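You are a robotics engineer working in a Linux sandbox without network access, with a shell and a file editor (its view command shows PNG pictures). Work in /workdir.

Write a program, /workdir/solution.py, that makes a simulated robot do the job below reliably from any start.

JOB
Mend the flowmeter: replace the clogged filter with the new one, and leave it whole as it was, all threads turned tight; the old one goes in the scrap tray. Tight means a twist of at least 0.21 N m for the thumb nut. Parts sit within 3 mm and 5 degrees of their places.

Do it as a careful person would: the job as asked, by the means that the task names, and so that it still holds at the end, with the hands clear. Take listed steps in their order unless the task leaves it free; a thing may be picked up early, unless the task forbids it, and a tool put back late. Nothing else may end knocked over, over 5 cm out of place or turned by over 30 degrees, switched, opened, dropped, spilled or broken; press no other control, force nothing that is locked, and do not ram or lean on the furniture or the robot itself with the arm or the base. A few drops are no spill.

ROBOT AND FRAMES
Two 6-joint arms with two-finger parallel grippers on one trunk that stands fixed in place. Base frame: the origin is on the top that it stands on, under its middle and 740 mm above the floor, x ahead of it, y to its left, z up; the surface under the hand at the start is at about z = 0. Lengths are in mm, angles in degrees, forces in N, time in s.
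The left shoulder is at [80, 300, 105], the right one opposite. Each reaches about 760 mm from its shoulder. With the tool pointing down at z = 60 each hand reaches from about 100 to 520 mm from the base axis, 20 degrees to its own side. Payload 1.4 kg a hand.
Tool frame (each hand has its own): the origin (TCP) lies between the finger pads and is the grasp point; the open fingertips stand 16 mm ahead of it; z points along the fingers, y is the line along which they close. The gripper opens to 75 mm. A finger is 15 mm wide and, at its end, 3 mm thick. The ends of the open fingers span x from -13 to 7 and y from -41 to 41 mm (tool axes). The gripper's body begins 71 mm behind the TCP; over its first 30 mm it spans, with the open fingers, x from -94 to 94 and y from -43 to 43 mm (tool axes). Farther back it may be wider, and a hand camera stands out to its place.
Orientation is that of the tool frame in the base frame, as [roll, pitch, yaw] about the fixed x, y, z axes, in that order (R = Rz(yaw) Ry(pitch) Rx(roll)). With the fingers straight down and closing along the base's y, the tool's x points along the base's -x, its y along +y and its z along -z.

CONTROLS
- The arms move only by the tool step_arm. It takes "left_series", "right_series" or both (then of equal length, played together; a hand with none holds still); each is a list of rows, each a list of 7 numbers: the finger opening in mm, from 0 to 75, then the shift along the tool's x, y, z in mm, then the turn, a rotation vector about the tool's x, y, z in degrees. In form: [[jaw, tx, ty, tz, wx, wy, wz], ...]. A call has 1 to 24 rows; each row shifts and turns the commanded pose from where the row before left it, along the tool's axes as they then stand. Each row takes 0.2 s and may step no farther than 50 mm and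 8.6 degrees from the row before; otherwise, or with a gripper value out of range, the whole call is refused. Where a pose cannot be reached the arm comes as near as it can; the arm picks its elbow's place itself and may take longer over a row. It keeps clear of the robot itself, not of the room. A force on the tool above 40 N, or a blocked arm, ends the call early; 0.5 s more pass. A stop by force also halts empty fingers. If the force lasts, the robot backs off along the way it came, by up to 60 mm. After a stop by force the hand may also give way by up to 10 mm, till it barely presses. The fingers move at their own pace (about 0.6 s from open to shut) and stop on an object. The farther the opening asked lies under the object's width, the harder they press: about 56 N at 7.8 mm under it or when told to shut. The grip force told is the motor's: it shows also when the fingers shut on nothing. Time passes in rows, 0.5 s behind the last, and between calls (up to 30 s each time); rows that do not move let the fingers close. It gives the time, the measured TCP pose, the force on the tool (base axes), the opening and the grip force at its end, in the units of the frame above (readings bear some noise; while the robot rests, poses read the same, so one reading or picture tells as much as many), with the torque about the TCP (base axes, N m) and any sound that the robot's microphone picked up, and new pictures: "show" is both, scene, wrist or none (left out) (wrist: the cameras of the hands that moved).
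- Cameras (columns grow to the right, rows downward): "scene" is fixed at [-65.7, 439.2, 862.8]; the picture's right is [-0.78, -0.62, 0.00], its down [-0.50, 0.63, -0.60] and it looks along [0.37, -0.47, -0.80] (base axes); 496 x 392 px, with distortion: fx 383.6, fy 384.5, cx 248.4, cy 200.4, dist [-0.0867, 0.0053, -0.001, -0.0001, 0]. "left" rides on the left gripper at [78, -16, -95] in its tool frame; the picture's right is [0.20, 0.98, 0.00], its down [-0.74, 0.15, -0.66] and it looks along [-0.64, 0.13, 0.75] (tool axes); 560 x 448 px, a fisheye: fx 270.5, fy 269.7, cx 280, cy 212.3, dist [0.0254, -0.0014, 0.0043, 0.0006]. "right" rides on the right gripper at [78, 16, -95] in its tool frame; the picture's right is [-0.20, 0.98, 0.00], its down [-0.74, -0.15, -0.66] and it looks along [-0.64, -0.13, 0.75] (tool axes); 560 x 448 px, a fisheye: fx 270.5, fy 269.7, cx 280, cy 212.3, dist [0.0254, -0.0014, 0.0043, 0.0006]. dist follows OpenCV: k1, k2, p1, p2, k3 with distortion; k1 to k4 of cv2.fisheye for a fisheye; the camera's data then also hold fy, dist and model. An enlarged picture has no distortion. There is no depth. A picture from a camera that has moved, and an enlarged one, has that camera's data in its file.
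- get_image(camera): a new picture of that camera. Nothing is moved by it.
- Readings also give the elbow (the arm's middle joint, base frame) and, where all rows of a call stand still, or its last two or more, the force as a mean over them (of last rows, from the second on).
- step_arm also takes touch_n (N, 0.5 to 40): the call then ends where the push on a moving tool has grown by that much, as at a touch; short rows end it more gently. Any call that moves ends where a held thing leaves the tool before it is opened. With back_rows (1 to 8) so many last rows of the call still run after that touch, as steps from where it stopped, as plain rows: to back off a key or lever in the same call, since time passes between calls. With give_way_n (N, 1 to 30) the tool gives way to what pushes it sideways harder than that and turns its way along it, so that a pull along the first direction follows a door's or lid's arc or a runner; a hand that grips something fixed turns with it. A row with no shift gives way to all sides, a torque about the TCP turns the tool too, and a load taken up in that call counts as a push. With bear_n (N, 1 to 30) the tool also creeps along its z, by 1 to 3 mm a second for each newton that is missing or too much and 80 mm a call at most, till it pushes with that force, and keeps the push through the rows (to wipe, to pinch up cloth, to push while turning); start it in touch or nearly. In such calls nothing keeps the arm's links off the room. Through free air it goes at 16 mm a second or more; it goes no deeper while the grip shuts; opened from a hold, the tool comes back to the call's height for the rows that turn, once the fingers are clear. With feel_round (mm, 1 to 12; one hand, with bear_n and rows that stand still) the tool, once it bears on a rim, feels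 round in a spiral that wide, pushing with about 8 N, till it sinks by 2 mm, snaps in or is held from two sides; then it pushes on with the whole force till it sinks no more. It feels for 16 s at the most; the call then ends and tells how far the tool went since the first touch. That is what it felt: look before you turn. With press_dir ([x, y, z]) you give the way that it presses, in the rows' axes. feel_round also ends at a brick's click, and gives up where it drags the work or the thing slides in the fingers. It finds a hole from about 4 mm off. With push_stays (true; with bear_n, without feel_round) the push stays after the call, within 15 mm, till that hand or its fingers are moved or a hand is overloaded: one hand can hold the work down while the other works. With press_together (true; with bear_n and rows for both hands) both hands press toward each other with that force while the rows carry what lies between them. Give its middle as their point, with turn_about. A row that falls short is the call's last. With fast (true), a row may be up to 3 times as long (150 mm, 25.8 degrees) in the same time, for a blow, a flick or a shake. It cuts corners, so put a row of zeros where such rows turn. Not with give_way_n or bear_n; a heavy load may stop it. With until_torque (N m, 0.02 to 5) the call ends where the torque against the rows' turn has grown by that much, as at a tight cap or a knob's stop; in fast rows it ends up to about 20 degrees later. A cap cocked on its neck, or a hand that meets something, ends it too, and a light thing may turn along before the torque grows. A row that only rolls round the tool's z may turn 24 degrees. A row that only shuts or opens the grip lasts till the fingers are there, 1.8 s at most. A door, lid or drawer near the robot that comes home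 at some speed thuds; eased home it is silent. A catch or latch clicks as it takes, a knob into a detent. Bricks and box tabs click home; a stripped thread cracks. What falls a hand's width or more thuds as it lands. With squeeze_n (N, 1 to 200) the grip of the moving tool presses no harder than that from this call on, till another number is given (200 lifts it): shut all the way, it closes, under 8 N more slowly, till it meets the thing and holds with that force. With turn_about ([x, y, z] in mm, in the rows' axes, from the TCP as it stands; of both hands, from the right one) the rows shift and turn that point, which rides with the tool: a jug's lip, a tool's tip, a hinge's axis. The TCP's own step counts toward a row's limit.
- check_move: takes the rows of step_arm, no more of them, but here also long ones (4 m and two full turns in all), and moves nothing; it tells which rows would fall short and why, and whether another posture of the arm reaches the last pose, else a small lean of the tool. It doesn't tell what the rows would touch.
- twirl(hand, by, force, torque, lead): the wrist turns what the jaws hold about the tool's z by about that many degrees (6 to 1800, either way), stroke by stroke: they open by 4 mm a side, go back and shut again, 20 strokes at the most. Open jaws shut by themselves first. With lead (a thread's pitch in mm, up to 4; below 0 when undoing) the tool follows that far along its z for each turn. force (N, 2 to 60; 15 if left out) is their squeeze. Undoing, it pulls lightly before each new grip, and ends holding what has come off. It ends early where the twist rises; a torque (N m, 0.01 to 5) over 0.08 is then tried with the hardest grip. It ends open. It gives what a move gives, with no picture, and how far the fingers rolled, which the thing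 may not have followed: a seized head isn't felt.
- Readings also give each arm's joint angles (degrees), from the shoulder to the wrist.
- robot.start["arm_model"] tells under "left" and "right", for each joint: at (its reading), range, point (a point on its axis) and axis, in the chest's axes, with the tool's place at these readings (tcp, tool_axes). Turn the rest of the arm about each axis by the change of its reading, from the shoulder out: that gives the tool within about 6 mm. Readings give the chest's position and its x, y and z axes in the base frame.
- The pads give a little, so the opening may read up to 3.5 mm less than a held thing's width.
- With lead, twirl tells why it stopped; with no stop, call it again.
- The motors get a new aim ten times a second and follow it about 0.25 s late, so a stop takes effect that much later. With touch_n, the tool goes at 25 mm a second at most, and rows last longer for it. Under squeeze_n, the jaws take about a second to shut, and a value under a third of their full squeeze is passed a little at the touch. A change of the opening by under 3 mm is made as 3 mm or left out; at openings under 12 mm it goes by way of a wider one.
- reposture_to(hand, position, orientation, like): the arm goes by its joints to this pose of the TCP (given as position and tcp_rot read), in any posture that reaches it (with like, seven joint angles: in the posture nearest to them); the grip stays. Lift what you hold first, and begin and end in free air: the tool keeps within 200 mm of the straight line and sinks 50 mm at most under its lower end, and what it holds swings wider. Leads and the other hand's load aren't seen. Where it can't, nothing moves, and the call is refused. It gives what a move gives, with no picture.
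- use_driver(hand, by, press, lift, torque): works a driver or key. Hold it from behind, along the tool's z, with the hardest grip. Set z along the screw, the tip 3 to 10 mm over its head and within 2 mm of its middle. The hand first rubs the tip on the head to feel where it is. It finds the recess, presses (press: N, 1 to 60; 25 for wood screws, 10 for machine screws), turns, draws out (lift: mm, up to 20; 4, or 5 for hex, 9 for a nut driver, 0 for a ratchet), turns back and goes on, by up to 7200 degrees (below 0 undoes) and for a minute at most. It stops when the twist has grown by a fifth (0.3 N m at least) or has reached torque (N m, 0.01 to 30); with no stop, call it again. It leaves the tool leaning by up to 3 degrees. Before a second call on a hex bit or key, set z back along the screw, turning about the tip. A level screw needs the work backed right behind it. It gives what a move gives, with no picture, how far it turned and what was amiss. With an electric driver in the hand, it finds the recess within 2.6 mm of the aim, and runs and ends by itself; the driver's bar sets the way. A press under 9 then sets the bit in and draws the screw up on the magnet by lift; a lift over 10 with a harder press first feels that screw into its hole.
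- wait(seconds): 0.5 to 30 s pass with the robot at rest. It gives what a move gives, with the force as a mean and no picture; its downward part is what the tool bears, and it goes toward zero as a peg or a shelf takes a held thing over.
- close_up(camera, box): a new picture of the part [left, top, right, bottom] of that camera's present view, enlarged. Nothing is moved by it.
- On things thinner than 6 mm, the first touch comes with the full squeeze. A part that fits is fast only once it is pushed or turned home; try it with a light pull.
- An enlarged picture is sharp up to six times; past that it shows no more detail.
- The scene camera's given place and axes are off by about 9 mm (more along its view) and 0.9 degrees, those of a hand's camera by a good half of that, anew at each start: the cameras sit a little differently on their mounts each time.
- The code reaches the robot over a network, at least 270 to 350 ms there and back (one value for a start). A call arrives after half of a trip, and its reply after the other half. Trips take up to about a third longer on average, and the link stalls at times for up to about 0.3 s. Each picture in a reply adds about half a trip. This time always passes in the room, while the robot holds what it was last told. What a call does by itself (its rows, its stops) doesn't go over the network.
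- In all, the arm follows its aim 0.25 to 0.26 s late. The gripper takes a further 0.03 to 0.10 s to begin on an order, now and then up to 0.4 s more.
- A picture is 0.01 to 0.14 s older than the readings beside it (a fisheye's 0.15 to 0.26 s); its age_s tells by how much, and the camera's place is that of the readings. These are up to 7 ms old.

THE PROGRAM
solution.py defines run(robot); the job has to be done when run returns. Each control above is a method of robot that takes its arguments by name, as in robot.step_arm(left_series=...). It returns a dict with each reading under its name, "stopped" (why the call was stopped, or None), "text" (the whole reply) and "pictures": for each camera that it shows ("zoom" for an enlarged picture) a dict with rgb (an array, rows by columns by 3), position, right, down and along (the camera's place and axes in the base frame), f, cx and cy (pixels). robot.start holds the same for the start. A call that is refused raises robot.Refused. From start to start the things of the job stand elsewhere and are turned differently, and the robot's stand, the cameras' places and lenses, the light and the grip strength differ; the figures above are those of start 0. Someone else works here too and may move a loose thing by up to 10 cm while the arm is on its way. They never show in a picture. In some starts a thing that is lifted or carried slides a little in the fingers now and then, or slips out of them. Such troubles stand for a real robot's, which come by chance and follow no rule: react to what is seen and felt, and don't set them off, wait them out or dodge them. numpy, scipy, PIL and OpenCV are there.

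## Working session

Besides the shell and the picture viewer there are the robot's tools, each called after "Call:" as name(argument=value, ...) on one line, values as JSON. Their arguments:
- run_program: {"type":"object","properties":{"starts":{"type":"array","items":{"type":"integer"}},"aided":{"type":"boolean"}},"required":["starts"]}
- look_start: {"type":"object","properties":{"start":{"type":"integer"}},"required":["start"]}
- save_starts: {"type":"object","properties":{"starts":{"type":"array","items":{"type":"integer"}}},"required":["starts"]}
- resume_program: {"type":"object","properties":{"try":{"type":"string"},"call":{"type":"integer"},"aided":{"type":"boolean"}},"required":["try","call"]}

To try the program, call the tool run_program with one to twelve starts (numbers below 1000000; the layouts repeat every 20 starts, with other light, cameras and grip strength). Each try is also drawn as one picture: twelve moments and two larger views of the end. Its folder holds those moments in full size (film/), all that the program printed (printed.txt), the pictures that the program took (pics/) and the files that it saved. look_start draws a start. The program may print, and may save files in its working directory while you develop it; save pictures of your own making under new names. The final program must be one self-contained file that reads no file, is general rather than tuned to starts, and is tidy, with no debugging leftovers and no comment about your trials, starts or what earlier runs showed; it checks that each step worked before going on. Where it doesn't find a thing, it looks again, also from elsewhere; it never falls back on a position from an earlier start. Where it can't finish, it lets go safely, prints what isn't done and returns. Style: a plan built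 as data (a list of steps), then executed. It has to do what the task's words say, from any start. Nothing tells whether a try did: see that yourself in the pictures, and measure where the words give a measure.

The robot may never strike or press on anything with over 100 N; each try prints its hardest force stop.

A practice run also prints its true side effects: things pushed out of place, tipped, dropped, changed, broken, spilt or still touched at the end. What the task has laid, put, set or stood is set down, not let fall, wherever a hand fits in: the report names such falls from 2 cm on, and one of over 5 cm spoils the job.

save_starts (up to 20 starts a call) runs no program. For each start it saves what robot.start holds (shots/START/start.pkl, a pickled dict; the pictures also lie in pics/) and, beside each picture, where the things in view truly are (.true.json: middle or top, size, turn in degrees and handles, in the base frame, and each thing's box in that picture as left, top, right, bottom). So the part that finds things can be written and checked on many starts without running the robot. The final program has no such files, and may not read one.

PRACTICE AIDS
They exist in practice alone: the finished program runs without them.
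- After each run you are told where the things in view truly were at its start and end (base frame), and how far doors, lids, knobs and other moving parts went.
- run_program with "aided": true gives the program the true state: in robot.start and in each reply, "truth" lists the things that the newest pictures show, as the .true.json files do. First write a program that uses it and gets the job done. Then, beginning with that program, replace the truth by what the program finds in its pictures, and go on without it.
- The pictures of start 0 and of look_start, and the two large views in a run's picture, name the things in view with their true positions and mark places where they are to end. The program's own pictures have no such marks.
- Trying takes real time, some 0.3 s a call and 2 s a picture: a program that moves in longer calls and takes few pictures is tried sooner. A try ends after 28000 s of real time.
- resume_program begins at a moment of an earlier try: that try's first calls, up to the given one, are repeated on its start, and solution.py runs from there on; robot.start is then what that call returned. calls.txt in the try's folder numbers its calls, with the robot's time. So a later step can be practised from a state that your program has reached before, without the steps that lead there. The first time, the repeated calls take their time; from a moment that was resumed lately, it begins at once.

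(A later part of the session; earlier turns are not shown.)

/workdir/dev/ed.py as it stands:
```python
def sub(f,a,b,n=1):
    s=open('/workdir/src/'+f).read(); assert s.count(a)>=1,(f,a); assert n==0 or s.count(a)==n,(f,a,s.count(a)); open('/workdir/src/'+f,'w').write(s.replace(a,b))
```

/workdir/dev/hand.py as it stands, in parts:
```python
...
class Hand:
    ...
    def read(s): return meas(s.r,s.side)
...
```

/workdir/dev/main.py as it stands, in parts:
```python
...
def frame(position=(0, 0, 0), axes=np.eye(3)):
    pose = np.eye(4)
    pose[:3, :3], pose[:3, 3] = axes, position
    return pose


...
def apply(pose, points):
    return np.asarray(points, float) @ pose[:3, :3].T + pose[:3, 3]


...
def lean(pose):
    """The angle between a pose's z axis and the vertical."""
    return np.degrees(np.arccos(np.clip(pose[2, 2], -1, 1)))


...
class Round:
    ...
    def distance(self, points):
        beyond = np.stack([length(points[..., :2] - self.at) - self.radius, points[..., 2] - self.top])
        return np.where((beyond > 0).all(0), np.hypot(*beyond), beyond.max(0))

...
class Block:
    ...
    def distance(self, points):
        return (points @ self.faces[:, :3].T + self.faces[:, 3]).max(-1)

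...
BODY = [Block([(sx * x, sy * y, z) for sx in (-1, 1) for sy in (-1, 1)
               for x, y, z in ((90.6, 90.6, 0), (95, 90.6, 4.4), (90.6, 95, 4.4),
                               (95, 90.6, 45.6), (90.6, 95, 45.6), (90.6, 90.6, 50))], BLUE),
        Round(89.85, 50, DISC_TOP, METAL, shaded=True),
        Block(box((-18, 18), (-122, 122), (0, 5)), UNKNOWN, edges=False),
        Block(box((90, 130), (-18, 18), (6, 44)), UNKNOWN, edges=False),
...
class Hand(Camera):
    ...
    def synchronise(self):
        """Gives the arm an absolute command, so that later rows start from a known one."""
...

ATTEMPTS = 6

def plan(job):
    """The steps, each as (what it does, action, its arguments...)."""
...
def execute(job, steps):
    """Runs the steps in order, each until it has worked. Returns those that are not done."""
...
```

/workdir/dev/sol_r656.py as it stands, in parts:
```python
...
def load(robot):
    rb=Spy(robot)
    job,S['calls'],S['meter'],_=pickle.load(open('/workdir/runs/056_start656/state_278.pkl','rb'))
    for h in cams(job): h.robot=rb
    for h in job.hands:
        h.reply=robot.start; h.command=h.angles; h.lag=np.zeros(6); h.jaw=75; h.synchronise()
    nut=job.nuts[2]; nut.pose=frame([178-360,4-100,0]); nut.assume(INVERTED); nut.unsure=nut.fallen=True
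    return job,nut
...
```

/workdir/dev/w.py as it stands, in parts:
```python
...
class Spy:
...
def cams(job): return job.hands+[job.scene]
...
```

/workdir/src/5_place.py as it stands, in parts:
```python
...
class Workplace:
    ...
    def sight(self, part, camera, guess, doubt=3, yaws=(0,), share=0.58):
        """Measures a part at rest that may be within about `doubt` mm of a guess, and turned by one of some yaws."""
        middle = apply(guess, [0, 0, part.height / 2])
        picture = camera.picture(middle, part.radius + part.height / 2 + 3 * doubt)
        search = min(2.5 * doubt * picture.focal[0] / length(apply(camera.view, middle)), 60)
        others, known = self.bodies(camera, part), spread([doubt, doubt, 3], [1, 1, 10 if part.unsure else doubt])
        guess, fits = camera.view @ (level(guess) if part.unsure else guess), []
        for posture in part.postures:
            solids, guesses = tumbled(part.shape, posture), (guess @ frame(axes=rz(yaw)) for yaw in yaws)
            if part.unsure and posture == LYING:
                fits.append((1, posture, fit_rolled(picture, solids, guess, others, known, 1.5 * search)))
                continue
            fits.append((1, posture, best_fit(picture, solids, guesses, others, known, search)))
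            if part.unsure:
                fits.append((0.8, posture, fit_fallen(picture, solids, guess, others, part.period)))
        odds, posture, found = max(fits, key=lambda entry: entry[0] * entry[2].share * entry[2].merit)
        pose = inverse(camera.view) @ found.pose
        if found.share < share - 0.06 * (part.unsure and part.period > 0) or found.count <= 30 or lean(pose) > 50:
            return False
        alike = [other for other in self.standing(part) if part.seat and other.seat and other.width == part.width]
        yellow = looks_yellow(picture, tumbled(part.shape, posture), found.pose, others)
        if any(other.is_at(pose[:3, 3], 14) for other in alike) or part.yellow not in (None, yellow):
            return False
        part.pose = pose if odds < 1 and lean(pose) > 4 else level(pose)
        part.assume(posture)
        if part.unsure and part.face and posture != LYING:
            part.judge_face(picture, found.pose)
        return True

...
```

Call:
run_program(starts=[779,781,783,784,786,788,790,794], aided=true)

```text
start 779: the program ran to its end; ended at 2223 s after 1209 calls; force stops 0; side effects: none; picture: runs/060_start779/film.png
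truly, at the start (base frame, mm): new filter middle [286.0, 503.0, 14.0], turned -43.0 degrees; flow straightener middle [360.0, 250.0, 91.0], turned -90.0 degrees; inlet nozzle middle [377.0, 250.0, 93.0], turned -90.0 degrees; thumb nut middle [428.0, 250.0, 70.0], turned -90.0 degrees; thumb nut middle [326.0, 309.0, 70.0], turned -90.0 degrees; thumb nut middle [326.0, 191.0, 70.0], turned -90.0 degrees; scrap top [313.0, 31.0, 4.0], turned -106.0 degrees; leaflet middle [609.0, 302.0, 133.0], turned -81.0 degrees; notebook middle [640.0, -280.0, 7.0], turned -104.0 degrees; scrap tray middle [313.0, 31.0, 20.0], turned -106.0 degrees; calculator middle [690.0, -90.0, 10.0], turned -84.0 degrees
truly, at the end (base frame, mm): flow straightener middle [361.0, 250.0, 91.0], turned -89.0 degrees; inlet nozzle middle [377.0, 251.0, 93.0], turned -90.0 degrees; thumb nut middle [428.0, 250.0, 70.0], turned -166.0 degrees; thumb nut middle [326.0, 309.0, 70.0], turned -134.0 degrees; thumb nut middle [326.0, 191.0, 70.0], turned -107.0 degrees; clogged filter middle [313.0, 32.0, 18.0], turned -127.0 degrees; scrap top [313.0, 31.0, 4.0], turned -106.0 degrees
Trouble: the thumb nut 1 slipped from the fingers
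Trouble: the thumb nut 1 does not come off
Trouble: the thumb nut 1 slipped from the fingers
Trouble: the thumb nut 3 slipped from the fingers
Trouble: the thumb nut 3 slipped from the fingers
Trouble: the thumb nut 3 slipped from the fingers
done t=2222

start 781: the program ran to its end; ended at 1817 s after 979 calls; force stops 0; side effects: none; picture: runs/060_start781/film.png
truly, at the start (base frame, mm): new filter middle [253.0, 562.0, 14.0], turned -53.0 degrees; flow straightener middle [360.0, 250.0, 91.0], turned -90.0 degrees; inlet nozzle middle [377.0, 250.0, 93.0], turned -90.0 degrees; thumb nut middle [428.0, 250.0, 70.0], turned -90.0 degrees; thumb nut middle [326.0, 309.0, 70.0], turned -90.0 degrees; thumb nut middle [326.0, 191.0, 70.0], turned -90.0 degrees; scrap top [284.0, 5.0, 4.0], turned -59.0 degrees; leaflet middle [603.0, 262.0, 133.0], turned -92.0 degrees; notebook middle [640.0, -280.0, 7.0], turned -104.0 degrees; scrap tray middle [284.0, 5.0, 20.0], turned -59.0 degrees; calculator middle [690.0, -90.0, 10.0], turned -84.0 degrees
truly, at the end (base frame, mm): inlet nozzle middle [376.0, 250.0, 93.0], turned -90.0 degrees; thumb nut middle [428.0, 250.0, 70.0], turned -32.0 degrees; thumb nut middle [326.0, 309.0, 70.0], turned -154.0 degrees; thumb nut middle [326.0, 191.0, 70.0], turned -175.0 degrees; clogged filter middle [283.0, 6.0, 18.0], turned -132.0 degrees; scrap top [284.0, 5.0, 4.0], turned -59.0 degrees
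Trouble: the flow straightener slipped from the fingers
Trouble: the clogged filter slipped from the fingers
Trouble: the clogged filter slipped from the fingers
Trouble: the clogged filter slipped from the fingers
done t=1817

start 783: the program ran to its end; ended at 1954 s after 1009 calls; force stops 0; side effects: none; picture: runs/060_start783/film.png
truly, at the start (base frame, mm): new filter middle [381.0, 320.0, 14.0], turned 166.0 degrees; flow straightener middle [360.0, 150.0, 91.0], turned -90.0 degrees; inlet nozzle middle [377.0, 150.0, 93.0], turned -90.0 degrees; thumb nut middle [428.0, 150.0, 70.0], turned -90.0 degrees; thumb nut middle [326.0, 209.0, 70.0], turned -90.0 degrees; thumb nut middle [326.0, 91.0, 70.0], turned -90.0 degrees; scrap top [256.0, -110.0, 4.0], turned -128.0 degrees; leaflet middle [615.0, 150.0, 133.0], turned -106.0 degrees; scrap tray middle [256.0, -110.0, 20.0], turned -128.0 degrees; notebook middle [640.0, -380.0, 7.0], turned -104.0 degrees; calculator middle [690.0, -190.0, 10.0], turned -84.0 degrees; carton middle [680.0, 620.0, 40.0], turned -85.0 degrees
truly, at the end (base frame, mm): flow straightener middle [360.0, 149.0, 91.0], turned -89.0 degrees; inlet nozzle middle [376.0, 150.0, 93.0], turned -90.0 degrees; thumb nut middle [428.0, 150.0, 70.0], turned 111.0 degrees; thumb nut middle [326.0, 209.0, 70.0], turned 149.0 degrees; thumb nut middle [326.0, 91.0, 70.0], turned 136.0 degrees; clogged filter middle [257.0, -110.0, 18.0], turned -128.0 degrees; scrap top [256.0, -110.0, 4.0], turned -128.0 degrees; scrap tray middle [256.0, -110.0, 20.0], turned -128.0 degrees
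Trouble: the thumb nut 3 slipped from the fingers
Trouble: the flow straightener slipped from the fingers
Trouble: the clogged filter slipped from the fingers
Trouble: the new filter slipped from the fingers
done t=1954

start 784: the program ran to its end; ended at 1822 s after 1014 calls; force stops 0; side effects: none; picture: runs/060_start784/film.png
truly, at the start (base frame, mm): new filter middle [354.0, 286.0, 14.0], turned 35.0 degrees; flow straightener middle [360.0, 100.0, 91.0], turned -90.0 degrees; inlet nozzle middle [377.0, 100.0, 93.0], turned -90.0 degrees; thumb nut middle [428.0, 100.0, 70.0], turned -90.0 degrees; thumb nut middle [326.0, 159.0, 70.0], turned -90.0 degrees; thumb nut middle [326.0, 41.0, 70.0], turned -90.0 degrees; scrap top [342.0, -217.0, 4.0], turned -62.0 degrees; scrap tray middle [342.0, -217.0, 20.0], turned -62.0 degrees; notebook middle [640.0, -430.0, 7.0], turned -104.0 degrees; leaflet middle [628.0, 79.0, 133.0], turned -91.0 degrees; calculator middle [690.0, -240.0, 10.0], turned -84.0 degrees; carton middle [680.0, 570.0, 40.0], turned -85.0 degrees
truly, at the end (base frame, mm): flow straightener middle [361.0, 100.0, 91.0], turned -87.0 degrees; inlet nozzle middle [378.0, 100.0, 93.0], turned -90.0 degrees; thumb nut middle [428.0, 100.0, 70.0], turned 104.0 degrees; thumb nut middle [326.0, 159.0, 70.0], turned 64.0 degrees; thumb nut middle [326.0, 41.0, 70.0], turned 112.0 degrees; clogged filter middle [343.0, -219.0, 18.0], turned -126.0 degrees; scrap top [342.0, -217.0, 4.0], turned -62.0 degrees; scrap tray middle [342.0, -217.0, 20.0], turned -62.0 degrees
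Trouble: the new filter slipped from the fingers
Trouble: the flow straightener slipped from the fingers
Trouble: the thumb nut 2 slipped from the fingers
done t=1822

start 786: the program ran to its end; ended at 1878 s after 1025 calls; force stops 0; side effects: none; picture: runs/060_start786/film.png
truly, at the start (base frame, mm): new filter middle [257.0, 270.0, 14.0], turned -72.0 degrees; flow straightener middle [360.0, 100.0, 91.0], turned -90.0 degrees; inlet nozzle middle [377.0, 100.0, 93.0], turned -90.0 degrees; thumb nut middle [428.0, 100.0, 70.0], turned -90.0 degrees; thumb nut middle [326.0, 159.0, 70.0], turned -90.0 degrees; thumb nut middle [326.0, 41.0, 70.0], turned -90.0 degrees; scrap top [301.0, -199.0, 4.0], turned -113.0 degrees; scrap tray middle [301.0, -199.0, 20.0], turned -113.0 degrees; notebook middle [640.0, -430.0, 7.0], turned -104.0 degrees; leaflet middle [648.0, 98.0, 133.0], turned -79.0 degrees; calculator middle [690.0, -240.0, 10.0], turned -84.0 degrees; carton middle [680.0, 570.0, 40.0], turned -85.0 degrees
truly, at the end (base frame, mm): flow straightener middle [360.0, 100.0, 91.0], turned -98.0 degrees; inlet nozzle middle [376.0, 100.0, 93.0], turned -90.0 degrees; thumb nut middle [428.0, 100.0, 70.0], turned 115.0 degrees; thumb nut middle [326.0, 159.0, 70.0], turned -136.0 degrees; thumb nut middle [326.0, 41.0, 70.0], turned -150.0 degrees; clogged filter middle [303.0, -199.0, 18.0], turned -120.0 degrees; scrap top [301.0, -199.0, 4.0], turned -113.0 degrees; scrap tray middle [301.0, -199.0, 20.0], turned -113.0 degrees
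Trouble: the thumb nut 2 slipped from the fingers
Trouble: the thumb nut 2 slipped from the fingers
Trouble: the thumb nut 3 slipped from the fingers
done t=1878

start 788: the program ran to its end; ended at 2037 s after 1115 calls; force stops 0; side effects: none; picture: runs/060_start788/film.png
truly, at the start (base frame, mm): new filter middle [402.0, 216.0, 14.0], turned 87.0 degrees; flow straightener middle [360.0, 50.0, 91.0], turned -90.0 degrees; inlet nozzle middle [377.0, 50.0, 93.0], turned -90.0 degrees; thumb nut middle [428.0, 50.0, 70.0], turned -90.0 degrees; thumb nut middle [326.0, 109.0, 70.0], turned -90.0 degrees; thumb nut middle [326.0, -9.0, 70.0], turned -90.0 degrees; scrap top [350.0, -247.0, 4.0], turned -86.0 degrees; scrap tray middle [350.0, -247.0, 20.0], turned -86.0 degrees; calculator middle [690.0, -290.0, 10.0], turned -84.0 degrees; notebook middle [640.0, -480.0, 7.0], turned -104.0 degrees; carton middle [680.0, 520.0, 40.0], turned -85.0 degrees; leaflet middle [667.0, 30.0, 133.0], turned -93.0 degrees
truly, at the end (base frame, mm): flow straightener middle [359.0, 49.0, 91.0], turned -87.0 degrees; inlet nozzle middle [376.0, 50.0, 93.0], turned -90.0 degrees; thumb nut middle [428.0, 50.0, 70.0], turned 176.0 degrees; thumb nut middle [326.0, 109.0, 70.0], turned 51.0 degrees; thumb nut middle [326.0, -9.0, 70.0], turned 177.0 degrees; clogged filter middle [352.0, -248.0, 18.0], turned -130.0 degrees; scrap top [350.0, -247.0, 4.0], turned -86.0 degrees; scrap tray middle [350.0, -247.0, 20.0], turned -86.0 degrees
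Trouble: the thumb nut 1 slipped from the fingers
Trouble: the thumb nut 3 slipped from the fingers
Trouble: the clogged filter slipped from the fingers
Trouble: the clogged filter slipped from the fingers
done t=2036

start 790: the program ran to its end; ended at 1713 s after 1008 calls; force stops 0; side effects: none; picture: runs/060_start790/film.png
truly, at the start (base frame, mm): new filter middle [264.0, 364.0, 14.0], turned 163.0 degrees; flow straightener middle [260.0, 150.0, 91.0], turned -90.0 degrees; inlet nozzle middle [277.0, 150.0, 93.0], turned -90.0 degrees; thumb nut middle [328.0, 150.0, 70.0], turned -90.0 degrees; thumb nut middle [226.0, 209.0, 70.0], turned -90.0 degrees; thumb nut middle [226.0, 91.0, 70.0], turned -90.0 degrees; scrap top [265.0, -160.0, 4.0], turned -92.0 degrees; notebook middle [540.0, -380.0, 7.0], turned -104.0 degrees; scrap tray middle [265.0, -160.0, 20.0], turned -92.0 degrees; leaflet middle [561.0, 113.0, 133.0], turned -96.0 degrees; calculator middle [590.0, -190.0, 10.0], turned -84.0 degrees; carton middle [580.0, 620.0, 40.0], turned -85.0 degrees
truly, at the end (base frame, mm): new filter middle [264.0, 364.0, 14.0], turned 163.0 degrees; flow straightener middle [346.0, 190.0, 72.0], turned -12.0 degrees; inlet nozzle middle [270.0, 527.0, 37.0], turned -5.0 degrees; thumb nut middle [296.0, 221.0, 64.0], turned -77.0 degrees; thumb nut middle [192.0, 151.0, 64.0], turned 112.0 degrees; thumb nut middle [294.0, 91.0, 64.0], turned -124.0 degrees; clogged filter middle [256.0, 127.0, 70.0], turned -88.0 degrees; scrap tray middle [265.0, -160.0, 20.0], turned -92.0 degrees; notebook middle [540.0, -380.0, 7.0], turned -104.0 degrees; carton middle [580.0, 620.0, 40.0], turned -85.0 degrees
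Trouble: the flow straightener slipped from the fingers
Trouble: neither hand can take the flow straightener to its goal
Trouble: neither hand can take the flow straightener to its goal
Trouble: neither hand can take the flow straightener to its goal
Trouble: neither hand can take the flow straightener to its goal
Trouble: neither hand can take the flow straightener to its goal
NOT DONE take off the flow straightener

start 794: the program ran to its end; ended at 979 s after 581 calls; force stops 0; side effects: none; picture: runs/060_start794/film.png
truly, at the start (base frame, mm): new filter middle [269.0, 446.0, 14.0], turned -163.0 degrees; flow straightener middle [310.0, 250.0, 91.0], turned -90.0 degrees; inlet nozzle middle [327.0, 249.0, 93.0], turned -91.0 degrees; thumb nut middle [276.0, 309.0, 70.0], turned -90.0 degrees; thumb nut middle [276.0, 191.0, 70.0], turned -90.0 degrees; scrap top [330.0, -69.0, 4.0], turned -59.0 degrees; notebook middle [590.0, -280.0, 7.0], turned -104.0 degrees; leaflet middle [544.0, 270.0, 133.0], turned -91.0 degrees; scrap tray middle [330.0, -69.0, 20.0], turned -59.0 degrees; calculator middle [640.0, -90.0, 10.0], turned -84.0 degrees
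truly, at the end (base frame, mm): new filter middle [269.0, 446.0, 14.0], turned -163.0 degrees; flow straightener middle [310.0, 250.0, 91.0], turned -90.0 degrees; inlet nozzle middle [327.0, 249.0, 93.0], turned -91.0 degrees; thumb nut middle [347.0, 313.0, 64.0], turned 127.0 degrees; thumb nut middle [335.0, 513.0, 8.0], turned 106.0 degrees; thumb nut middle [276.0, 191.0, 70.0], turned -90.0 degrees; scrap top [330.0, -69.0, 4.0], turned -59.0 degrees; leaflet middle [544.0, 270.0, 133.0], turned -91.0 degrees
Trouble: the thumb nut 2 slipped from the fingers
Trouble: the thumb nut 2 slipped from the fingers
Trouble: a pose is out of the left arm's reach
Trouble: the left hand is held back
Trouble: the thumb nut 2 slipped from the fingers
Trouble: the thumb nut 2 slipped from the fingers
NOT DONE take off thumb nut 2
```

```bash
cd /workdir && cp dev/main.py solution.py
grep -n "INJECTED\|sight flow.* True" runs/060_start790/trace.txt | cut -c1-170 | tail -6; echo ------; grep -n "INJECTED\|EXC \(recover\|take\|put\|tip_over\|locate\|stand_up\)\|tipping_site\|  tip_over" runs/060_start794/trace.txt | cut -c1-150 | head -30; grep -B7 -m1 "EXC.*out of the left" runs/060_start794/trace.txt | cut -c1-160;  grep -B5 -m1 "EXC.*held back" runs/060_start794/trace.txt | cut -c1-160; ls runs/060_start790/state_*|tr '\n' ' '
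```

```text
347: 947.7    sight flow straightener left True #412 share 0.22 n 41 P0 [ 7.1  3.2 26.2] 9.8 err[-80.8 -37.2 -28.9] yaw 78.0 tilt 20
357: 982.0   sight flow straightener left True #456 share 0.23 n 7 P0 [ 0.6  3.4 23.1] 9.8 err[-85.4 -36.6 -31.9] yaw 78.0 tilt 20
403:1124.9   sight flow straightener right True #458 share 1.00 n 77 P0 [-0.7  3.1 33.3] 9.8 err[-86.7 -36.9 -21.7] yaw 78.0 tilt 20
457:1276.5   sight flow straightener left True #463 share 0.63 n 69 P0 [ 1.7  5.4 30.7] 9.8 err[-84.3 -34.6 -24.3] yaw 78.0 tilt 20
511:1424.6   sight flow straightener right True #471 share 0.81 n 54 P0 [ 0.6  2.8 32.2] 9.8 err[-85.4 -37.2 -22.8] yaw 78.0 tilt 20
572:1589.9   sight flow straightener left True #479 share 0.76 n 48 P0 [ 2.2  1.5 28.7] 9.8 err[-83.8 -38.5 -26.3] yaw 78.0 tilt 20
------
130: 397.1   !! INJECTED DROP thumb nut 2 [-33.7  59.1 111. ] lean 0 row 0 of 3
134: 400.7   EXC put Lost('the thumb nut 2 slipped from the fingers')
194: 498.4   !! INJECTED DROP thumb nut 2 [-33.2  59.5 138.1] lean 0 row 2 of 3
198: 502.6   EXC put Lost('the thumb nut 2 slipped from the fingers')
267: 638.3   EXC put Failed("a pose is out of the left arm's reach")
311: 707.7   tipping_site [ 25. 260.   0.] 117.0
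323: 725.1    EXC take Failed('the left hand is held back')
324: 725.1   EXC stand_up Failed('the left hand is held back')
348: 758.3   tipping_site [ 25. 260.   0.] 117.0
376: 800.2   tip_over thumb nut 2
403: 841.9   tip_over thumb nut 2
446: 910.8   !! INJECTED DROP thumb nut 2 [ 23.6 259.8  51.4] lean 0 row 2 of 10
450: 915.3   EXC put Lost('the thumb nut 2 slipped from the fingers')
485: 953.8   !! INJECTED DROP thumb nut 2 [ 24.5 262.5 132.4] lean 0 row 8 of 10
490: 959.2   EXC put Lost('the thumb nut 2 slipped from the fingers')
 631.1   ease_down [-35.5  59.   86.8] off [0.3 0.4 0.9]
 633.3   grip (0, 20) 26.4 16.5
 634.7   slide [-35.5  59.   97.8] off [-1.5  0.1 -4.2] F [0.9, 0.0, -1.6]
 635.7   slide [-35.5  59.  101.7] off [-1.1 -0.5 -3. ] F [-0.1, 0.3, 0.0]
 636.9   slide [-35.5  59.  105.5] off [-0.8  0.9 -0.6] F [-2.3, 0.1, -2.7]
 636.9  put
 638.3   check_hold False #426 share 0.18 n 13 [-36.3  59.6  95.1] lean 0.1 yaw -174.4 hold [ 4.8  0.  25.1] err[-4.3  0.6  5.1] yaw -27.0 tilt 22
 638.3   EXC put Failed("a pose is out of the left arm's reach")
 717.8    look_at_meter True #552 share 0.80 n 270 [-0.6 -0.7  0.1  0.   0.2 -0.1]
 717.8    sight thumb nut 2 left True #553 share 1.00 n 39 P180 [ 9.5 58.4 55.7] -173.9 err[ 1.5 -0.6 -0.4] yaw 45.0 tilt 180
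 723.1    slide [ 9.5 58.4 62.2] off [2.6 2.5 2.7] F [-3.4, 3.3, 3.1]
 724.1    slide [ 9.5 58.4 62.2] off [3.2 3.  2. ] F [-4.3, 2.6, 2.9]
 725.1    slide [ 9.5 58.4 62.2] off [3.  3.  1.6] F [-4.1, 3.8, 2.0]
 725.1    EXC ease_down Failed('the left hand is held back')
runs/060_start790/state_0.pkl runs/060_start790/state_12.pkl runs/060_start790/state_185.pkl runs/060_start790/state_301.pkl runs/060_start790/state_35.pkl runs/060_start790/state_39.pkl runs/060_start790/state_392.pkl runs/060_start790/state_458.pkl runs/060_start790/state_8.pkl runs/060_start790/state_81.pkl 
```

```bash
cd /workdir/dev && python3 - <<'E'
from ed import sub
sub('5_place.py','''        if found.share < share - 0.06 * (part.unsure and part.period > 0) or found.count <= 30 or lean(pose) > 50:
''','''        impossible = lean(pose) > 50 or BODY[0].distance(apply(pose, [0, 0, 8])) < 0
        if found.share < share - 0.06 * (part.unsure and part.period > 0) or found.count <= 30 or impossible:
''')
sub('7_plan.py','ATTEMPTS = 6','ATTEMPTS = 8')
E
cd /workdir && python3 dev/build.py && diff dev/main.py dev/sol_060_standalone.py; cp dev/main.py dev/sol_061_standalone.py
grep -n "INJECTED" runs/060_start790/trace.txt | cut -c1-150; grep "MARK" runs/060_start790/trace.txt | tail -1; grep -A8 INJECTED runs/060_start790/trace.txt | cut -c1-130|tail -4; awk '$2>900 && $2<935' runs/060_start790/calls.txt | tr '\n' ';'
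```

```text
1172,1173c1172
<         impossible = lean(pose) > 50 or BODY[0].distance(apply(pose, [0, 0, 8])) < 0
<         if found.share < share - 0.06 * (part.unsure and part.period > 0) or found.count <= 30 or impossible:
---
>         if found.share < share - 0.06 * (part.unsure and part.period > 0) or found.count <= 30 or lean(pose) > 50:
1732c1731
< ATTEMPTS = 8
---
> ATTEMPTS = 6
319: 888.5   !! INJECTED DROP flow straightener [12.3 17.5 89.8] lean 0 row 0 of 12
 848.4  == MARK (9, 'take off the flow straightener') call 458 rt 755
 892.8  recover
 895.2   synchronise [-0.1 -0.   0.1  0.  -0.2 -0. ]
 896.6   grip (75,) 74.5 0.0
 896.6   locate flow straightener
505 900.5 s wait;506 900.8 s get_image;507 901.3 s close_up;508 910.7 s get_image;509 911.6 s close_up;510 919.5 s check_move;511 919.9 s check_move;512 923.2 s step_arm;513 924.7 s wait;514 925.0 s get_image;515 925.5 s close_up;
```

```bash
cd /workdir && grep " 896.6 s" runs/060_start790/calls.txt; cat > solution.py <<'E'
import sys; sys.path.insert(0,'/workdir/dev')
from w import *
def run(robot):
    rb=Spy(robot)
    job,S['calls'],S['meter'],_=pickle.load(open('/workdir/runs/060_start790/state_458.pkl','rb'))
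    for h in cams(job): h.robot=rb
    for h in job.hands:
        h.reply=robot.start; h.command=h.angles; h.lag=np.zeros(6); h.jaw=75; h.synchronise()
    p=job.straightener; p.pose=frame([14,22,56]); p.unsure=p.fallen=True
    print('undone',[s[0] for s in execute(job,plan(job)[9:])])
E
```

```text
501 896.6 s step_arm
```

Call:
resume_program(try="060_start790", call=501, aided=true)

```text
start 790: the program ran to its end; ended at 2096 s after 733 calls; force stops 0; side effects: none; picture: runs/061_start790/film.png
truly, at the start (base frame, mm): new filter middle [264.0, 364.0, 14.0], turned 163.0 degrees; flow straightener middle [260.0, 150.0, 91.0], turned -90.0 degrees; inlet nozzle middle [277.0, 150.0, 93.0], turned -90.0 degrees; thumb nut middle [328.0, 150.0, 70.0], turned -90.0 degrees; thumb nut middle [226.0, 209.0, 70.0], turned -90.0 degrees; thumb nut middle [226.0, 91.0, 70.0], turned -90.0 degrees; scrap top [265.0, -160.0, 4.0], turned -92.0 degrees; notebook middle [540.0, -380.0, 7.0], turned -104.0 degrees; scrap tray middle [265.0, -160.0, 20.0], turned -92.0 degrees; leaflet middle [561.0, 113.0, 133.0], turned -96.0 degrees; calculator middle [590.0, -190.0, 10.0], turned -84.0 degrees; carton middle [580.0, 620.0, 40.0], turned -85.0 degrees
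truly, at the end (base frame, mm): flow straightener middle [260.0, 150.0, 91.0], turned -10.0 degrees; inlet nozzle middle [276.0, 150.0, 93.0], turned -90.0 degrees; thumb nut middle [328.0, 150.0, 70.0], turned -130.0 degrees; thumb nut middle [226.0, 209.0, 70.0], turned 45.0 degrees; thumb nut middle [226.0, 91.0, 70.0], turned -154.0 degrees; clogged filter middle [264.0, -162.0, 18.0], turned -112.0 degrees; scrap tray middle [265.0, -160.0, 20.0], turned -92.0 degrees; notebook middle [540.0, -380.0, 7.0], turned -104.0 degrees; carton middle [580.0, 620.0, 40.0], turned -85.0 degrees
undone []
```

```bash
cd /workdir && cp dev/main.py solution.py && cmp solution.py dev/sol_061_standalone.py && rm -rf src_061 && cp -r src src_061; awk 'length>120' solution.py | wc -l; grep -n "open(\|pickle\|truth\|workdir" solution.py; python3 -m pyflakes solution.py 2>&1 | head -3; python3 -c "import ast;ast.parse(open('solution.py').read());print('parses')"
```

```text
0
python3.13: No module named pyflakes
parses
```

Call:
run_program(starts=[868,869,870,871,872,873,874,875,876,877,878,879], aided=false)

```text
start 868: the program ran to its end; ended at 1706 s after 919 calls; force stops 0; side effects: none; picture: runs/062_start868/film.png
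truly, at the start (base frame, mm): new filter middle [402.0, 216.0, 14.0], turned 87.0 degrees; flow straightener middle [360.0, 50.0, 91.0], turned -90.0 degrees; inlet nozzle middle [377.0, 50.0, 93.0], turned -90.0 degrees; thumb nut middle [428.0, 50.0, 70.0], turned -90.0 degrees; thumb nut middle [326.0, 109.0, 70.0], turned -90.0 degrees; thumb nut middle [326.0, -9.0, 70.0], turned -90.0 degrees; scrap top [350.0, -247.0, 4.0], turned -86.0 degrees; scrap tray middle [350.0, -247.0, 20.0], turned -86.0 degrees; calculator middle [690.0, -290.0, 10.0], turned -84.0 degrees; notebook middle [640.0, -480.0, 7.0], turned -104.0 degrees; carton middle [680.0, 520.0, 40.0], turned -85.0 degrees; leaflet middle [667.0, 30.0, 133.0], turned -93.0 degrees
truly, at the end (base frame, mm): flow straightener middle [361.0, 50.0, 91.0], turned -90.0 degrees; inlet nozzle middle [378.0, 50.0, 93.0], turned -90.0 degrees; thumb nut middle [428.0, 50.0, 70.0], turned 156.0 degrees; thumb nut middle [326.0, 109.0, 70.0], turned 40.0 degrees; thumb nut middle [326.0, -9.0, 70.0], turned -157.0 degrees; clogged filter middle [353.0, -246.0, 18.0], turned -129.0 degrees; scrap top [350.0, -247.0, 4.0], turned -86.0 degrees; scrap tray middle [350.0, -247.0, 20.0], turned -86.0 degrees
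The flowmeter is mended.

start 869: the program ran to its end; ended at 1874 s after 1007 calls; force stops 0; side effects: none; picture: runs/062_start869/film.png
truly, at the start (base frame, mm): new filter middle [215.0, 125.0, 14.0], turned 53.0 degrees; flow straightener middle [360.0, 0.0, 91.0], turned -90.0 degrees; inlet nozzle middle [377.0, 0.0, 93.0], turned -90.0 degrees; thumb nut middle [428.0, 0.0, 70.0], turned -90.0 degrees; thumb nut middle [326.0, 59.0, 70.0], turned -90.0 degrees; thumb nut middle [326.0, -59.0, 70.0], turned -90.0 degrees; scrap top [347.0, -224.0, 4.0], turned -97.0 degrees; scrap tray middle [347.0, -224.0, 20.0], turned -97.0 degrees; calculator middle [690.0, -340.0, 10.0], turned -84.0 degrees; carton middle [680.0, 470.0, 40.0], turned -85.0 degrees; leaflet middle [642.0, -33.0, 133.0], turned -93.0 degrees; notebook middle [640.0, -530.0, 7.0], turned -104.0 degrees
truly, at the end (base frame, mm): new filter middle [360.0, 0.0, 64.0], turned 31.0 degrees; flow straightener middle [360.0, 0.0, 91.0], turned -89.0 degrees; inlet nozzle middle [377.0, -1.0, 93.0], turned -90.0 degrees; thumb nut middle [428.0, 0.0, 70.0], turned -85.0 degrees; thumb nut middle [326.0, 59.0, 70.0], turned -13.0 degrees; thumb nut middle [326.0, -59.0, 70.0], turned 19.0 degrees; scrap top [347.0, -224.0, 4.0], turned -97.0 degrees; scrap tray middle [347.0, -224.0, 20.0], turned -97.0 degrees
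The flowmeter is mended.

start 870: the program ran to its end; ended at 1728 s after 1017 calls; force stops 0; side effects: none; picture: runs/062_start870/film.png
truly, at the start (base frame, mm): new filter middle [264.0, 364.0, 14.0], turned 163.0 degrees; flow straightener middle [260.0, 150.0, 91.0], turned -90.0 degrees; inlet nozzle middle [277.0, 150.0, 93.0], turned -90.0 degrees; thumb nut middle [328.0, 150.0, 70.0], turned -90.0 degrees; thumb nut middle [226.0, 209.0, 70.0], turned -90.0 degrees; thumb nut middle [226.0, 91.0, 70.0], turned -90.0 degrees; scrap top [265.0, -160.0, 4.0], turned -92.0 degrees; notebook middle [540.0, -380.0, 7.0], turned -104.0 degrees; scrap tray middle [265.0, -160.0, 20.0], turned -92.0 degrees; leaflet middle [561.0, 113.0, 133.0], turned -96.0 degrees; calculator middle [590.0, -190.0, 10.0], turned -84.0 degrees; carton middle [580.0, 620.0, 40.0], turned -85.0 degrees
truly, at the end (base frame, mm): flow straightener middle [259.0, 149.0, 91.0], turned -90.0 degrees; inlet nozzle middle [276.0, 149.0, 93.0], turned -90.0 degrees; thumb nut middle [328.0, 150.0, 70.0], turned 89.0 degrees; thumb nut middle [226.0, 209.0, 70.0], turned -33.0 degrees; thumb nut middle [226.0, 91.0, 70.0], turned 166.0 degrees; clogged filter middle [266.0, -161.0, 18.0], turned -119.0 degrees; scrap tray middle [265.0, -160.0, 20.0], turned -92.0 degrees; notebook middle [540.0, -380.0, 7.0], turned -104.0 degrees; carton middle [580.0, 620.0, 40.0], turned -85.0 degrees
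The flowmeter is mended.

start 871: the program ran to its end; ended at 1768 s after 995 calls; force stops 0; side effects: none; picture: runs/062_start871/film.png
truly, at the start (base frame, mm): new filter middle [194.0, 522.0, 14.0], turned 78.0 degrees; flow straightener middle [259.0, 250.0, 91.0], turned -89.0 degrees; inlet nozzle middle [276.0, 250.0, 93.0], turned -90.0 degrees; thumb nut middle [328.0, 250.0, 70.0], turned -90.0 degrees; thumb nut middle [226.0, 309.0, 70.0], turned -90.0 degrees; thumb nut middle [226.0, 191.0, 70.0], turned -90.0 degrees; scrap top [171.0, -30.0, 4.0], turned -126.0 degrees; leaflet middle [505.0, 349.0, 133.0], turned -98.0 degrees; notebook middle [540.0, -280.0, 7.0], turned -104.0 degrees; calculator middle [590.0, -90.0, 10.0], turned -84.0 degrees; scrap tray middle [171.0, -30.0, 20.0], turned -126.0 degrees
truly, at the end (base frame, mm): flow straightener middle [259.0, 249.0, 91.0], turned -90.0 degrees; inlet nozzle middle [277.0, 249.0, 93.0], turned -90.0 degrees; thumb nut middle [328.0, 250.0, 70.0], turned -136.0 degrees; thumb nut middle [226.0, 309.0, 70.0], turned -77.0 degrees; thumb nut middle [226.0, 191.0, 70.0], turned 2.0 degrees; clogged filter middle [174.0, -37.0, 18.0], turned -147.0 degrees; scrap top [171.0, -30.0, 4.0], turned -126.0 degrees; leaflet middle [505.0, 349.0, 133.0], turned -98.0 degrees
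The flowmeter is mended.

start 872: the program ran to its end; ended at 1607 s after 904 calls; force stops 0; side effects: none; picture: runs/062_start872/film.png
truly, at the start (base frame, mm): new filter middle [203.0, 227.0, 14.0], turned 29.0 degrees; flow straightener middle [360.0, 250.0, 91.0], turned -90.0 degrees; inlet nozzle middle [377.0, 250.0, 93.0], turned -90.0 degrees; thumb nut middle [428.0, 250.0, 70.0], turned -90.0 degrees; thumb nut middle [326.0, 309.0, 70.0], turned -90.0 degrees; thumb nut middle [326.0, 191.0, 70.0], turned -90.0 degrees; scrap top [223.0, 60.0, 4.0], turned -91.0 degrees; leaflet middle [625.0, 300.0, 133.0], turned -84.0 degrees; notebook middle [640.0, -280.0, 7.0], turned -104.0 degrees; scrap tray middle [223.0, 60.0, 20.0], turned -91.0 degrees; calculator middle [690.0, -90.0, 10.0], turned -84.0 degrees
truly, at the end (base frame, mm): flow straightener middle [360.0, 250.0, 91.0], turned -89.0 degrees; inlet nozzle middle [377.0, 249.0, 93.0], turned -90.0 degrees; thumb nut middle [428.0, 250.0, 70.0], turned 104.0 degrees; thumb nut middle [326.0, 309.0, 70.0], turned -75.0 degrees; thumb nut middle [326.0, 191.0, 70.0], turned -151.0 degrees; clogged filter middle [223.0, 59.0, 18.0], turned -139.0 degrees; scrap top [223.0, 60.0, 4.0], turned -91.0 degrees
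The flowmeter is mended.

start 873: the program ran to its end; ended at 2139 s after 1092 calls; force stops 0; side effects: none; picture: runs/062_start873/film.png
truly, at the start (base frame, mm): new filter middle [229.0, 167.0, 14.0], turned 123.0 degrees; flow straightener middle [360.0, 0.0, 91.0], turned -90.0 degrees; inlet nozzle middle [377.0, 0.0, 93.0], turned -90.0 degrees; thumb nut middle [428.0, 0.0, 70.0], turned -90.0 degrees; thumb nut middle [326.0, 59.0, 70.0], turned -90.0 degrees; thumb nut middle [326.0, -59.0, 70.0], turned -90.0 degrees; scrap top [398.0, -270.0, 4.0], turned -94.0 degrees; scrap tray middle [398.0, -270.0, 20.0], turned -94.0 degrees; calculator middle [690.0, -340.0, 10.0], turned -84.0 degrees; carton middle [680.0, 470.0, 40.0], turned -85.0 degrees; leaflet middle [667.0, 78.0, 133.0], turned -88.0 degrees; notebook middle [640.0, -530.0, 7.0], turned -104.0 degrees
truly, at the end (base frame, mm): new filter middle [360.0, 1.0, 64.0], turned 98.0 degrees; flow straightener middle [360.0, 1.0, 91.0], turned -91.0 degrees; inlet nozzle middle [377.0, 0.0, 93.0], turned -90.0 degrees; thumb nut middle [428.0, 0.0, 70.0], turned -78.0 degrees; thumb nut middle [326.0, 59.0, 70.0], turned 179.0 degrees; thumb nut middle [326.0, -59.0, 70.0], turned 41.0 degrees; clogged filter middle [396.0, -271.0, 18.0], turned -130.0 degrees; scrap top [398.0, -270.0, 4.0], turned -94.0 degrees; scrap tray middle [398.0, -270.0, 20.0], turned -94.0 degrees
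Trouble: the thumb nut 1 does not come off
The flowmeter is mended.

start 874: the program ran to its end; ended at 1967 s after 1081 calls; force stops 0; side effects: none; picture: runs/062_start874/film.png
truly, at the start (base frame, mm): new filter middle [269.0, 446.0, 14.0], turned -163.0 degrees; flow straightener middle [310.0, 250.0, 91.0], turned -90.0 degrees; inlet nozzle middle [327.0, 249.0, 93.0], turned -91.0 degrees; thumb nut middle [378.0, 250.0, 70.0], turned -90.0 degrees; thumb nut middle [276.0, 309.0, 70.0], turned -90.0 degrees; thumb nut middle [276.0, 191.0, 70.0], turned -90.0 degrees; scrap top [330.0, -69.0, 4.0], turned -59.0 degrees; notebook middle [590.0, -280.0, 7.0], turned -104.0 degrees; leaflet middle [544.0, 270.0, 133.0], turned -91.0 degrees; scrap tray middle [330.0, -69.0, 20.0], turned -59.0 degrees; calculator middle [640.0, -90.0, 10.0], turned -84.0 degrees
truly, at the end (base frame, mm): inlet nozzle middle [327.0, 250.0, 93.0], turned -90.0 degrees; thumb nut middle [378.0, 250.0, 70.0], turned 94.0 degrees; thumb nut middle [276.0, 309.0, 70.0], turned 163.0 degrees; thumb nut middle [276.0, 191.0, 70.0], turned 177.0 degrees; clogged filter middle [336.0, -76.0, 18.0], turned -131.0 degrees; scrap top [330.0, -69.0, 4.0], turned -59.0 degrees; leaflet middle [544.0, 270.0, 133.0], turned -91.0 degrees
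Trouble: the flow straightener slipped from the fingers
The flowmeter is mended.

start 875: the program ran to its end; ended at 1881 s after 1148 calls; force stops 0; side effects: none; picture: runs/062_start875/film.png
truly, at the start (base frame, mm): new filter middle [143.0, 200.0, 14.0], turned 146.0 degrees; flow straightener middle [310.0, 200.0, 91.0], turned -90.0 degrees; inlet nozzle middle [327.0, 200.0, 93.0], turned -90.0 degrees; thumb nut middle [378.0, 200.0, 70.0], turned -90.0 degrees; thumb nut middle [276.0, 259.0, 70.0], turned -90.0 degrees; thumb nut middle [276.0, 141.0, 70.0], turned -90.0 degrees; scrap top [192.0, -45.0, 4.0], turned -63.0 degrees; leaflet middle [626.0, 315.0, 133.0], turned -88.0 degrees; notebook middle [590.0, -330.0, 7.0], turned -104.0 degrees; calculator middle [640.0, -140.0, 10.0], turned -84.0 degrees; scrap tray middle [192.0, -45.0, 20.0], turned -63.0 degrees; carton middle [630.0, 670.0, 40.0], turned -85.0 degrees
truly, at the end (base frame, mm): flow straightener middle [310.0, 200.0, 91.0], turned -92.0 degrees; inlet nozzle middle [327.0, 200.0, 93.0], turned -90.0 degrees; thumb nut middle [378.0, 200.0, 70.0], turned 78.0 degrees; thumb nut middle [276.0, 259.0, 70.0], turned 61.0 degrees; thumb nut middle [276.0, 141.0, 70.0], turned -168.0 degrees; clogged filter middle [192.0, -45.0, 18.0], turned -138.0 degrees; scrap top [192.0, -45.0, 4.0], turned -63.0 degrees
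Trouble: the thumb nut 2 slipped from the fingers
Trouble: the inlet nozzle slipped from the fingers
The flowmeter is mended.

start 876: the program ran to its end; ended at 1670 s after 883 calls; force stops 0; side effects: none; picture: runs/062_start876/film.png
truly, at the start (base frame, mm): new filter middle [299.0, 312.0, 14.0], turned -57.0 degrees; flow straightener middle [360.0, 100.0, 91.0], turned -90.0 degrees; inlet nozzle middle [377.0, 100.0, 93.0], turned -90.0 degrees; thumb nut middle [428.0, 100.0, 70.0], turned -90.0 degrees; thumb nut middle [326.0, 159.0, 70.0], turned -90.0 degrees; thumb nut middle [326.0, 41.0, 70.0], turned -90.0 degrees; scrap top [360.0, -210.0, 4.0], turned -88.0 degrees; scrap tray middle [360.0, -210.0, 20.0], turned -88.0 degrees; notebook middle [640.0, -430.0, 7.0], turned -104.0 degrees; leaflet middle [637.0, 97.0, 133.0], turned -82.0 degrees; calculator middle [690.0, -240.0, 10.0], turned -84.0 degrees; carton middle [680.0, 570.0, 40.0], turned -85.0 degrees
truly, at the end (base frame, mm): flow straightener middle [360.0, 100.0, 91.0], turned -91.0 degrees; inlet nozzle middle [377.0, 100.0, 93.0], turned -90.0 degrees; thumb nut middle [428.0, 100.0, 70.0], turned 132.0 degrees; thumb nut middle [326.0, 159.0, 70.0], turned 43.0 degrees; thumb nut middle [326.0, 41.0, 70.0], turned 142.0 degrees; clogged filter middle [362.0, -214.0, 18.0], turned -128.0 degrees; scrap top [360.0, -210.0, 4.0], turned -88.0 degrees; scrap tray middle [360.0, -210.0, 20.0], turned -88.0 degrees
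The flowmeter is mended.

start 877: the program ran to its end; ended at 1712 s after 928 calls; force stops 0; side effects: none; picture: runs/062_start877/film.png
truly, at the start (base frame, mm): new filter middle [161.0, 124.0, 14.0], turned -47.0 degrees; flow straightener middle [360.0, 100.0, 91.0], turned -90.0 degrees; inlet nozzle middle [377.0, 100.0, 93.0], turned -90.0 degrees; thumb nut middle [428.0, 100.0, 70.0], turned -90.0 degrees; thumb nut middle [326.0, 159.0, 70.0], turned -90.0 degrees; thumb nut middle [326.0, 41.0, 70.0], turned -90.0 degrees; scrap top [347.0, -261.0, 4.0], turned -106.0 degrees; scrap tray middle [347.0, -261.0, 20.0], turned -106.0 degrees; notebook middle [640.0, -430.0, 7.0], turned -104.0 degrees; leaflet middle [592.0, 62.0, 133.0], turned -82.0 degrees; calculator middle [690.0, -240.0, 10.0], turned -84.0 degrees; carton middle [680.0, 570.0, 40.0], turned -85.0 degrees
truly, at the end (base frame, mm): flow straightener middle [359.0, 100.0, 91.0], turned -86.0 degrees; inlet nozzle middle [376.0, 101.0, 93.0], turned -90.0 degrees; thumb nut middle [428.0, 100.0, 70.0], turned 108.0 degrees; thumb nut middle [326.0, 159.0, 70.0], turned 33.0 degrees; thumb nut middle [326.0, 41.0, 70.0], turned 146.0 degrees; clogged filter middle [348.0, -260.0, 18.0], turned -135.0 degrees; scrap top [347.0, -261.0, 4.0], turned -106.0 degrees; scrap tray middle [347.0, -261.0, 20.0], turned -106.0 degrees
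The flowmeter is mended.

start 878: the program ran to its end; ended at 1599 s after 914 calls; force stops 0; side effects: none; picture: runs/062_start878/film.png
truly, at the start (base frame, mm): new filter middle [235.0, 279.0, 14.0], turned -5.0 degrees; inlet nozzle middle [327.0, 100.0, 93.0], turned -90.0 degrees; thumb nut middle [378.0, 100.0, 70.0], turned -90.0 degrees; thumb nut middle [276.0, 159.0, 70.0], turned -90.0 degrees; thumb nut middle [276.0, 41.0, 70.0], turned -90.0 degrees; scrap top [305.0, -205.0, 4.0], turned -95.0 degrees; scrap tray middle [305.0, -205.0, 20.0], turned -95.0 degrees; leaflet middle [560.0, 126.0, 133.0], turned -76.0 degrees; notebook middle [590.0, -430.0, 7.0], turned -104.0 degrees; calculator middle [640.0, -240.0, 10.0], turned -84.0 degrees; carton middle [630.0, 570.0, 40.0], turned -85.0 degrees
truly, at the end (base frame, mm): flow straightener middle [311.0, 99.0, 91.0], turned -87.0 degrees; inlet nozzle middle [328.0, 99.0, 93.0], turned -90.0 degrees; thumb nut middle [276.0, 159.0, 70.0], turned 52.0 degrees; thumb nut middle [276.0, 41.0, 70.0], turned 58.0 degrees; clogged filter middle [306.0, -206.0, 18.0], turned -125.0 degrees; scrap top [305.0, -205.0, 4.0], turned -95.0 degrees; scrap tray middle [305.0, -205.0, 20.0], turned -95.0 degrees
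The flowmeter is mended.

start 879: the program ran to its end; ended at 1637 s after 910 calls; force stops 0; side effects: none; picture: runs/062_start879/film.png
truly, at the start (base frame, mm): new filter middle [286.0, 503.0, 14.0], turned -43.0 degrees; flow straightener middle [360.0, 250.0, 91.0], turned -90.0 degrees; inlet nozzle middle [377.0, 250.0, 93.0], turned -90.0 degrees; thumb nut middle [428.0, 250.0, 70.0], turned -90.0 degrees; thumb nut middle [326.0, 309.0, 70.0], turned -90.0 degrees; thumb nut middle [326.0, 191.0, 70.0], turned -90.0 degrees; scrap top [313.0, 31.0, 4.0], turned -106.0 degrees; leaflet middle [609.0, 302.0, 133.0], turned -81.0 degrees; notebook middle [640.0, -280.0, 7.0], turned -104.0 degrees; scrap tray middle [313.0, 31.0, 20.0], turned -106.0 degrees; calculator middle [690.0, -90.0, 10.0], turned -84.0 degrees
truly, at the end (base frame, mm): flow straightener middle [360.0, 250.0, 91.0], turned -88.0 degrees; inlet nozzle middle [377.0, 249.0, 93.0], turned -90.0 degrees; thumb nut middle [428.0, 250.0, 70.0], turned 99.0 degrees; thumb nut middle [326.0, 309.0, 70.0], turned 85.0 degrees; thumb nut middle [326.0, 191.0, 70.0], turned -168.0 degrees; clogged filter middle [319.0, 32.0, 18.0], turned -127.0 degrees; scrap top [313.0, 31.0, 4.0], turned -106.0 degrees
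The flowmeter is mended.
```

```bash
cd /workdir; python3 - <<'E'
import glob,cv2,numpy as np,os
def load(s):
    fs=sorted(glob.glob(f'runs/062_start{s}/pics/*_zoom.png'),key=lambda f:int(os.path.basename(f).split('_')[0]))
    return fs,[cv2.cvtColor(cv2.resize(cv2.imread(f),(128,128)),cv2.COLOR_BGR2HSV).astype(int) for f in fs]
def tile(s,f):
    im=cv2.resize(cv2.imread(f),(104,104),interpolation=cv2.INTER_AREA)
    cv2.putText(im,f'{s}:'+os.path.basename(f).split('_')[0],(2,11),0,0.38,(0,255,255),1); return im
rows=[]
for s in range(868,880):
    fs,hs=load(s)
    red=[(((h[...,0]<8)|(h[...,0]>172))&(h[...,1]>120)).mean()>0.35 for h in hs]
    teal=[((abs(h[...,0]-92)<7)&(h[...,1]>110))[35:75,45:85].mean()>0.3 for h in hs]
    r,k=max(np.flatnonzero(red)),max(np.flatnonzero(teal))
    rows.append(np.hstack([tile(s,f) for f in [fs[r]]+fs[k-2:k+9]+[fs[-15],fs[-8],fs[-1]]]))
cv2.imwrite('view/s2.png',np.vstack(rows))
E
cmp solution.py runs/062_start868/solution.py && echo "solution.py is the file that was run"
```

```text
solution.py is the file that was run
Traceback (most recent call last):
  File "<stdin>", line 13, in <module>
ValueError: max() iterable argument is empty
```

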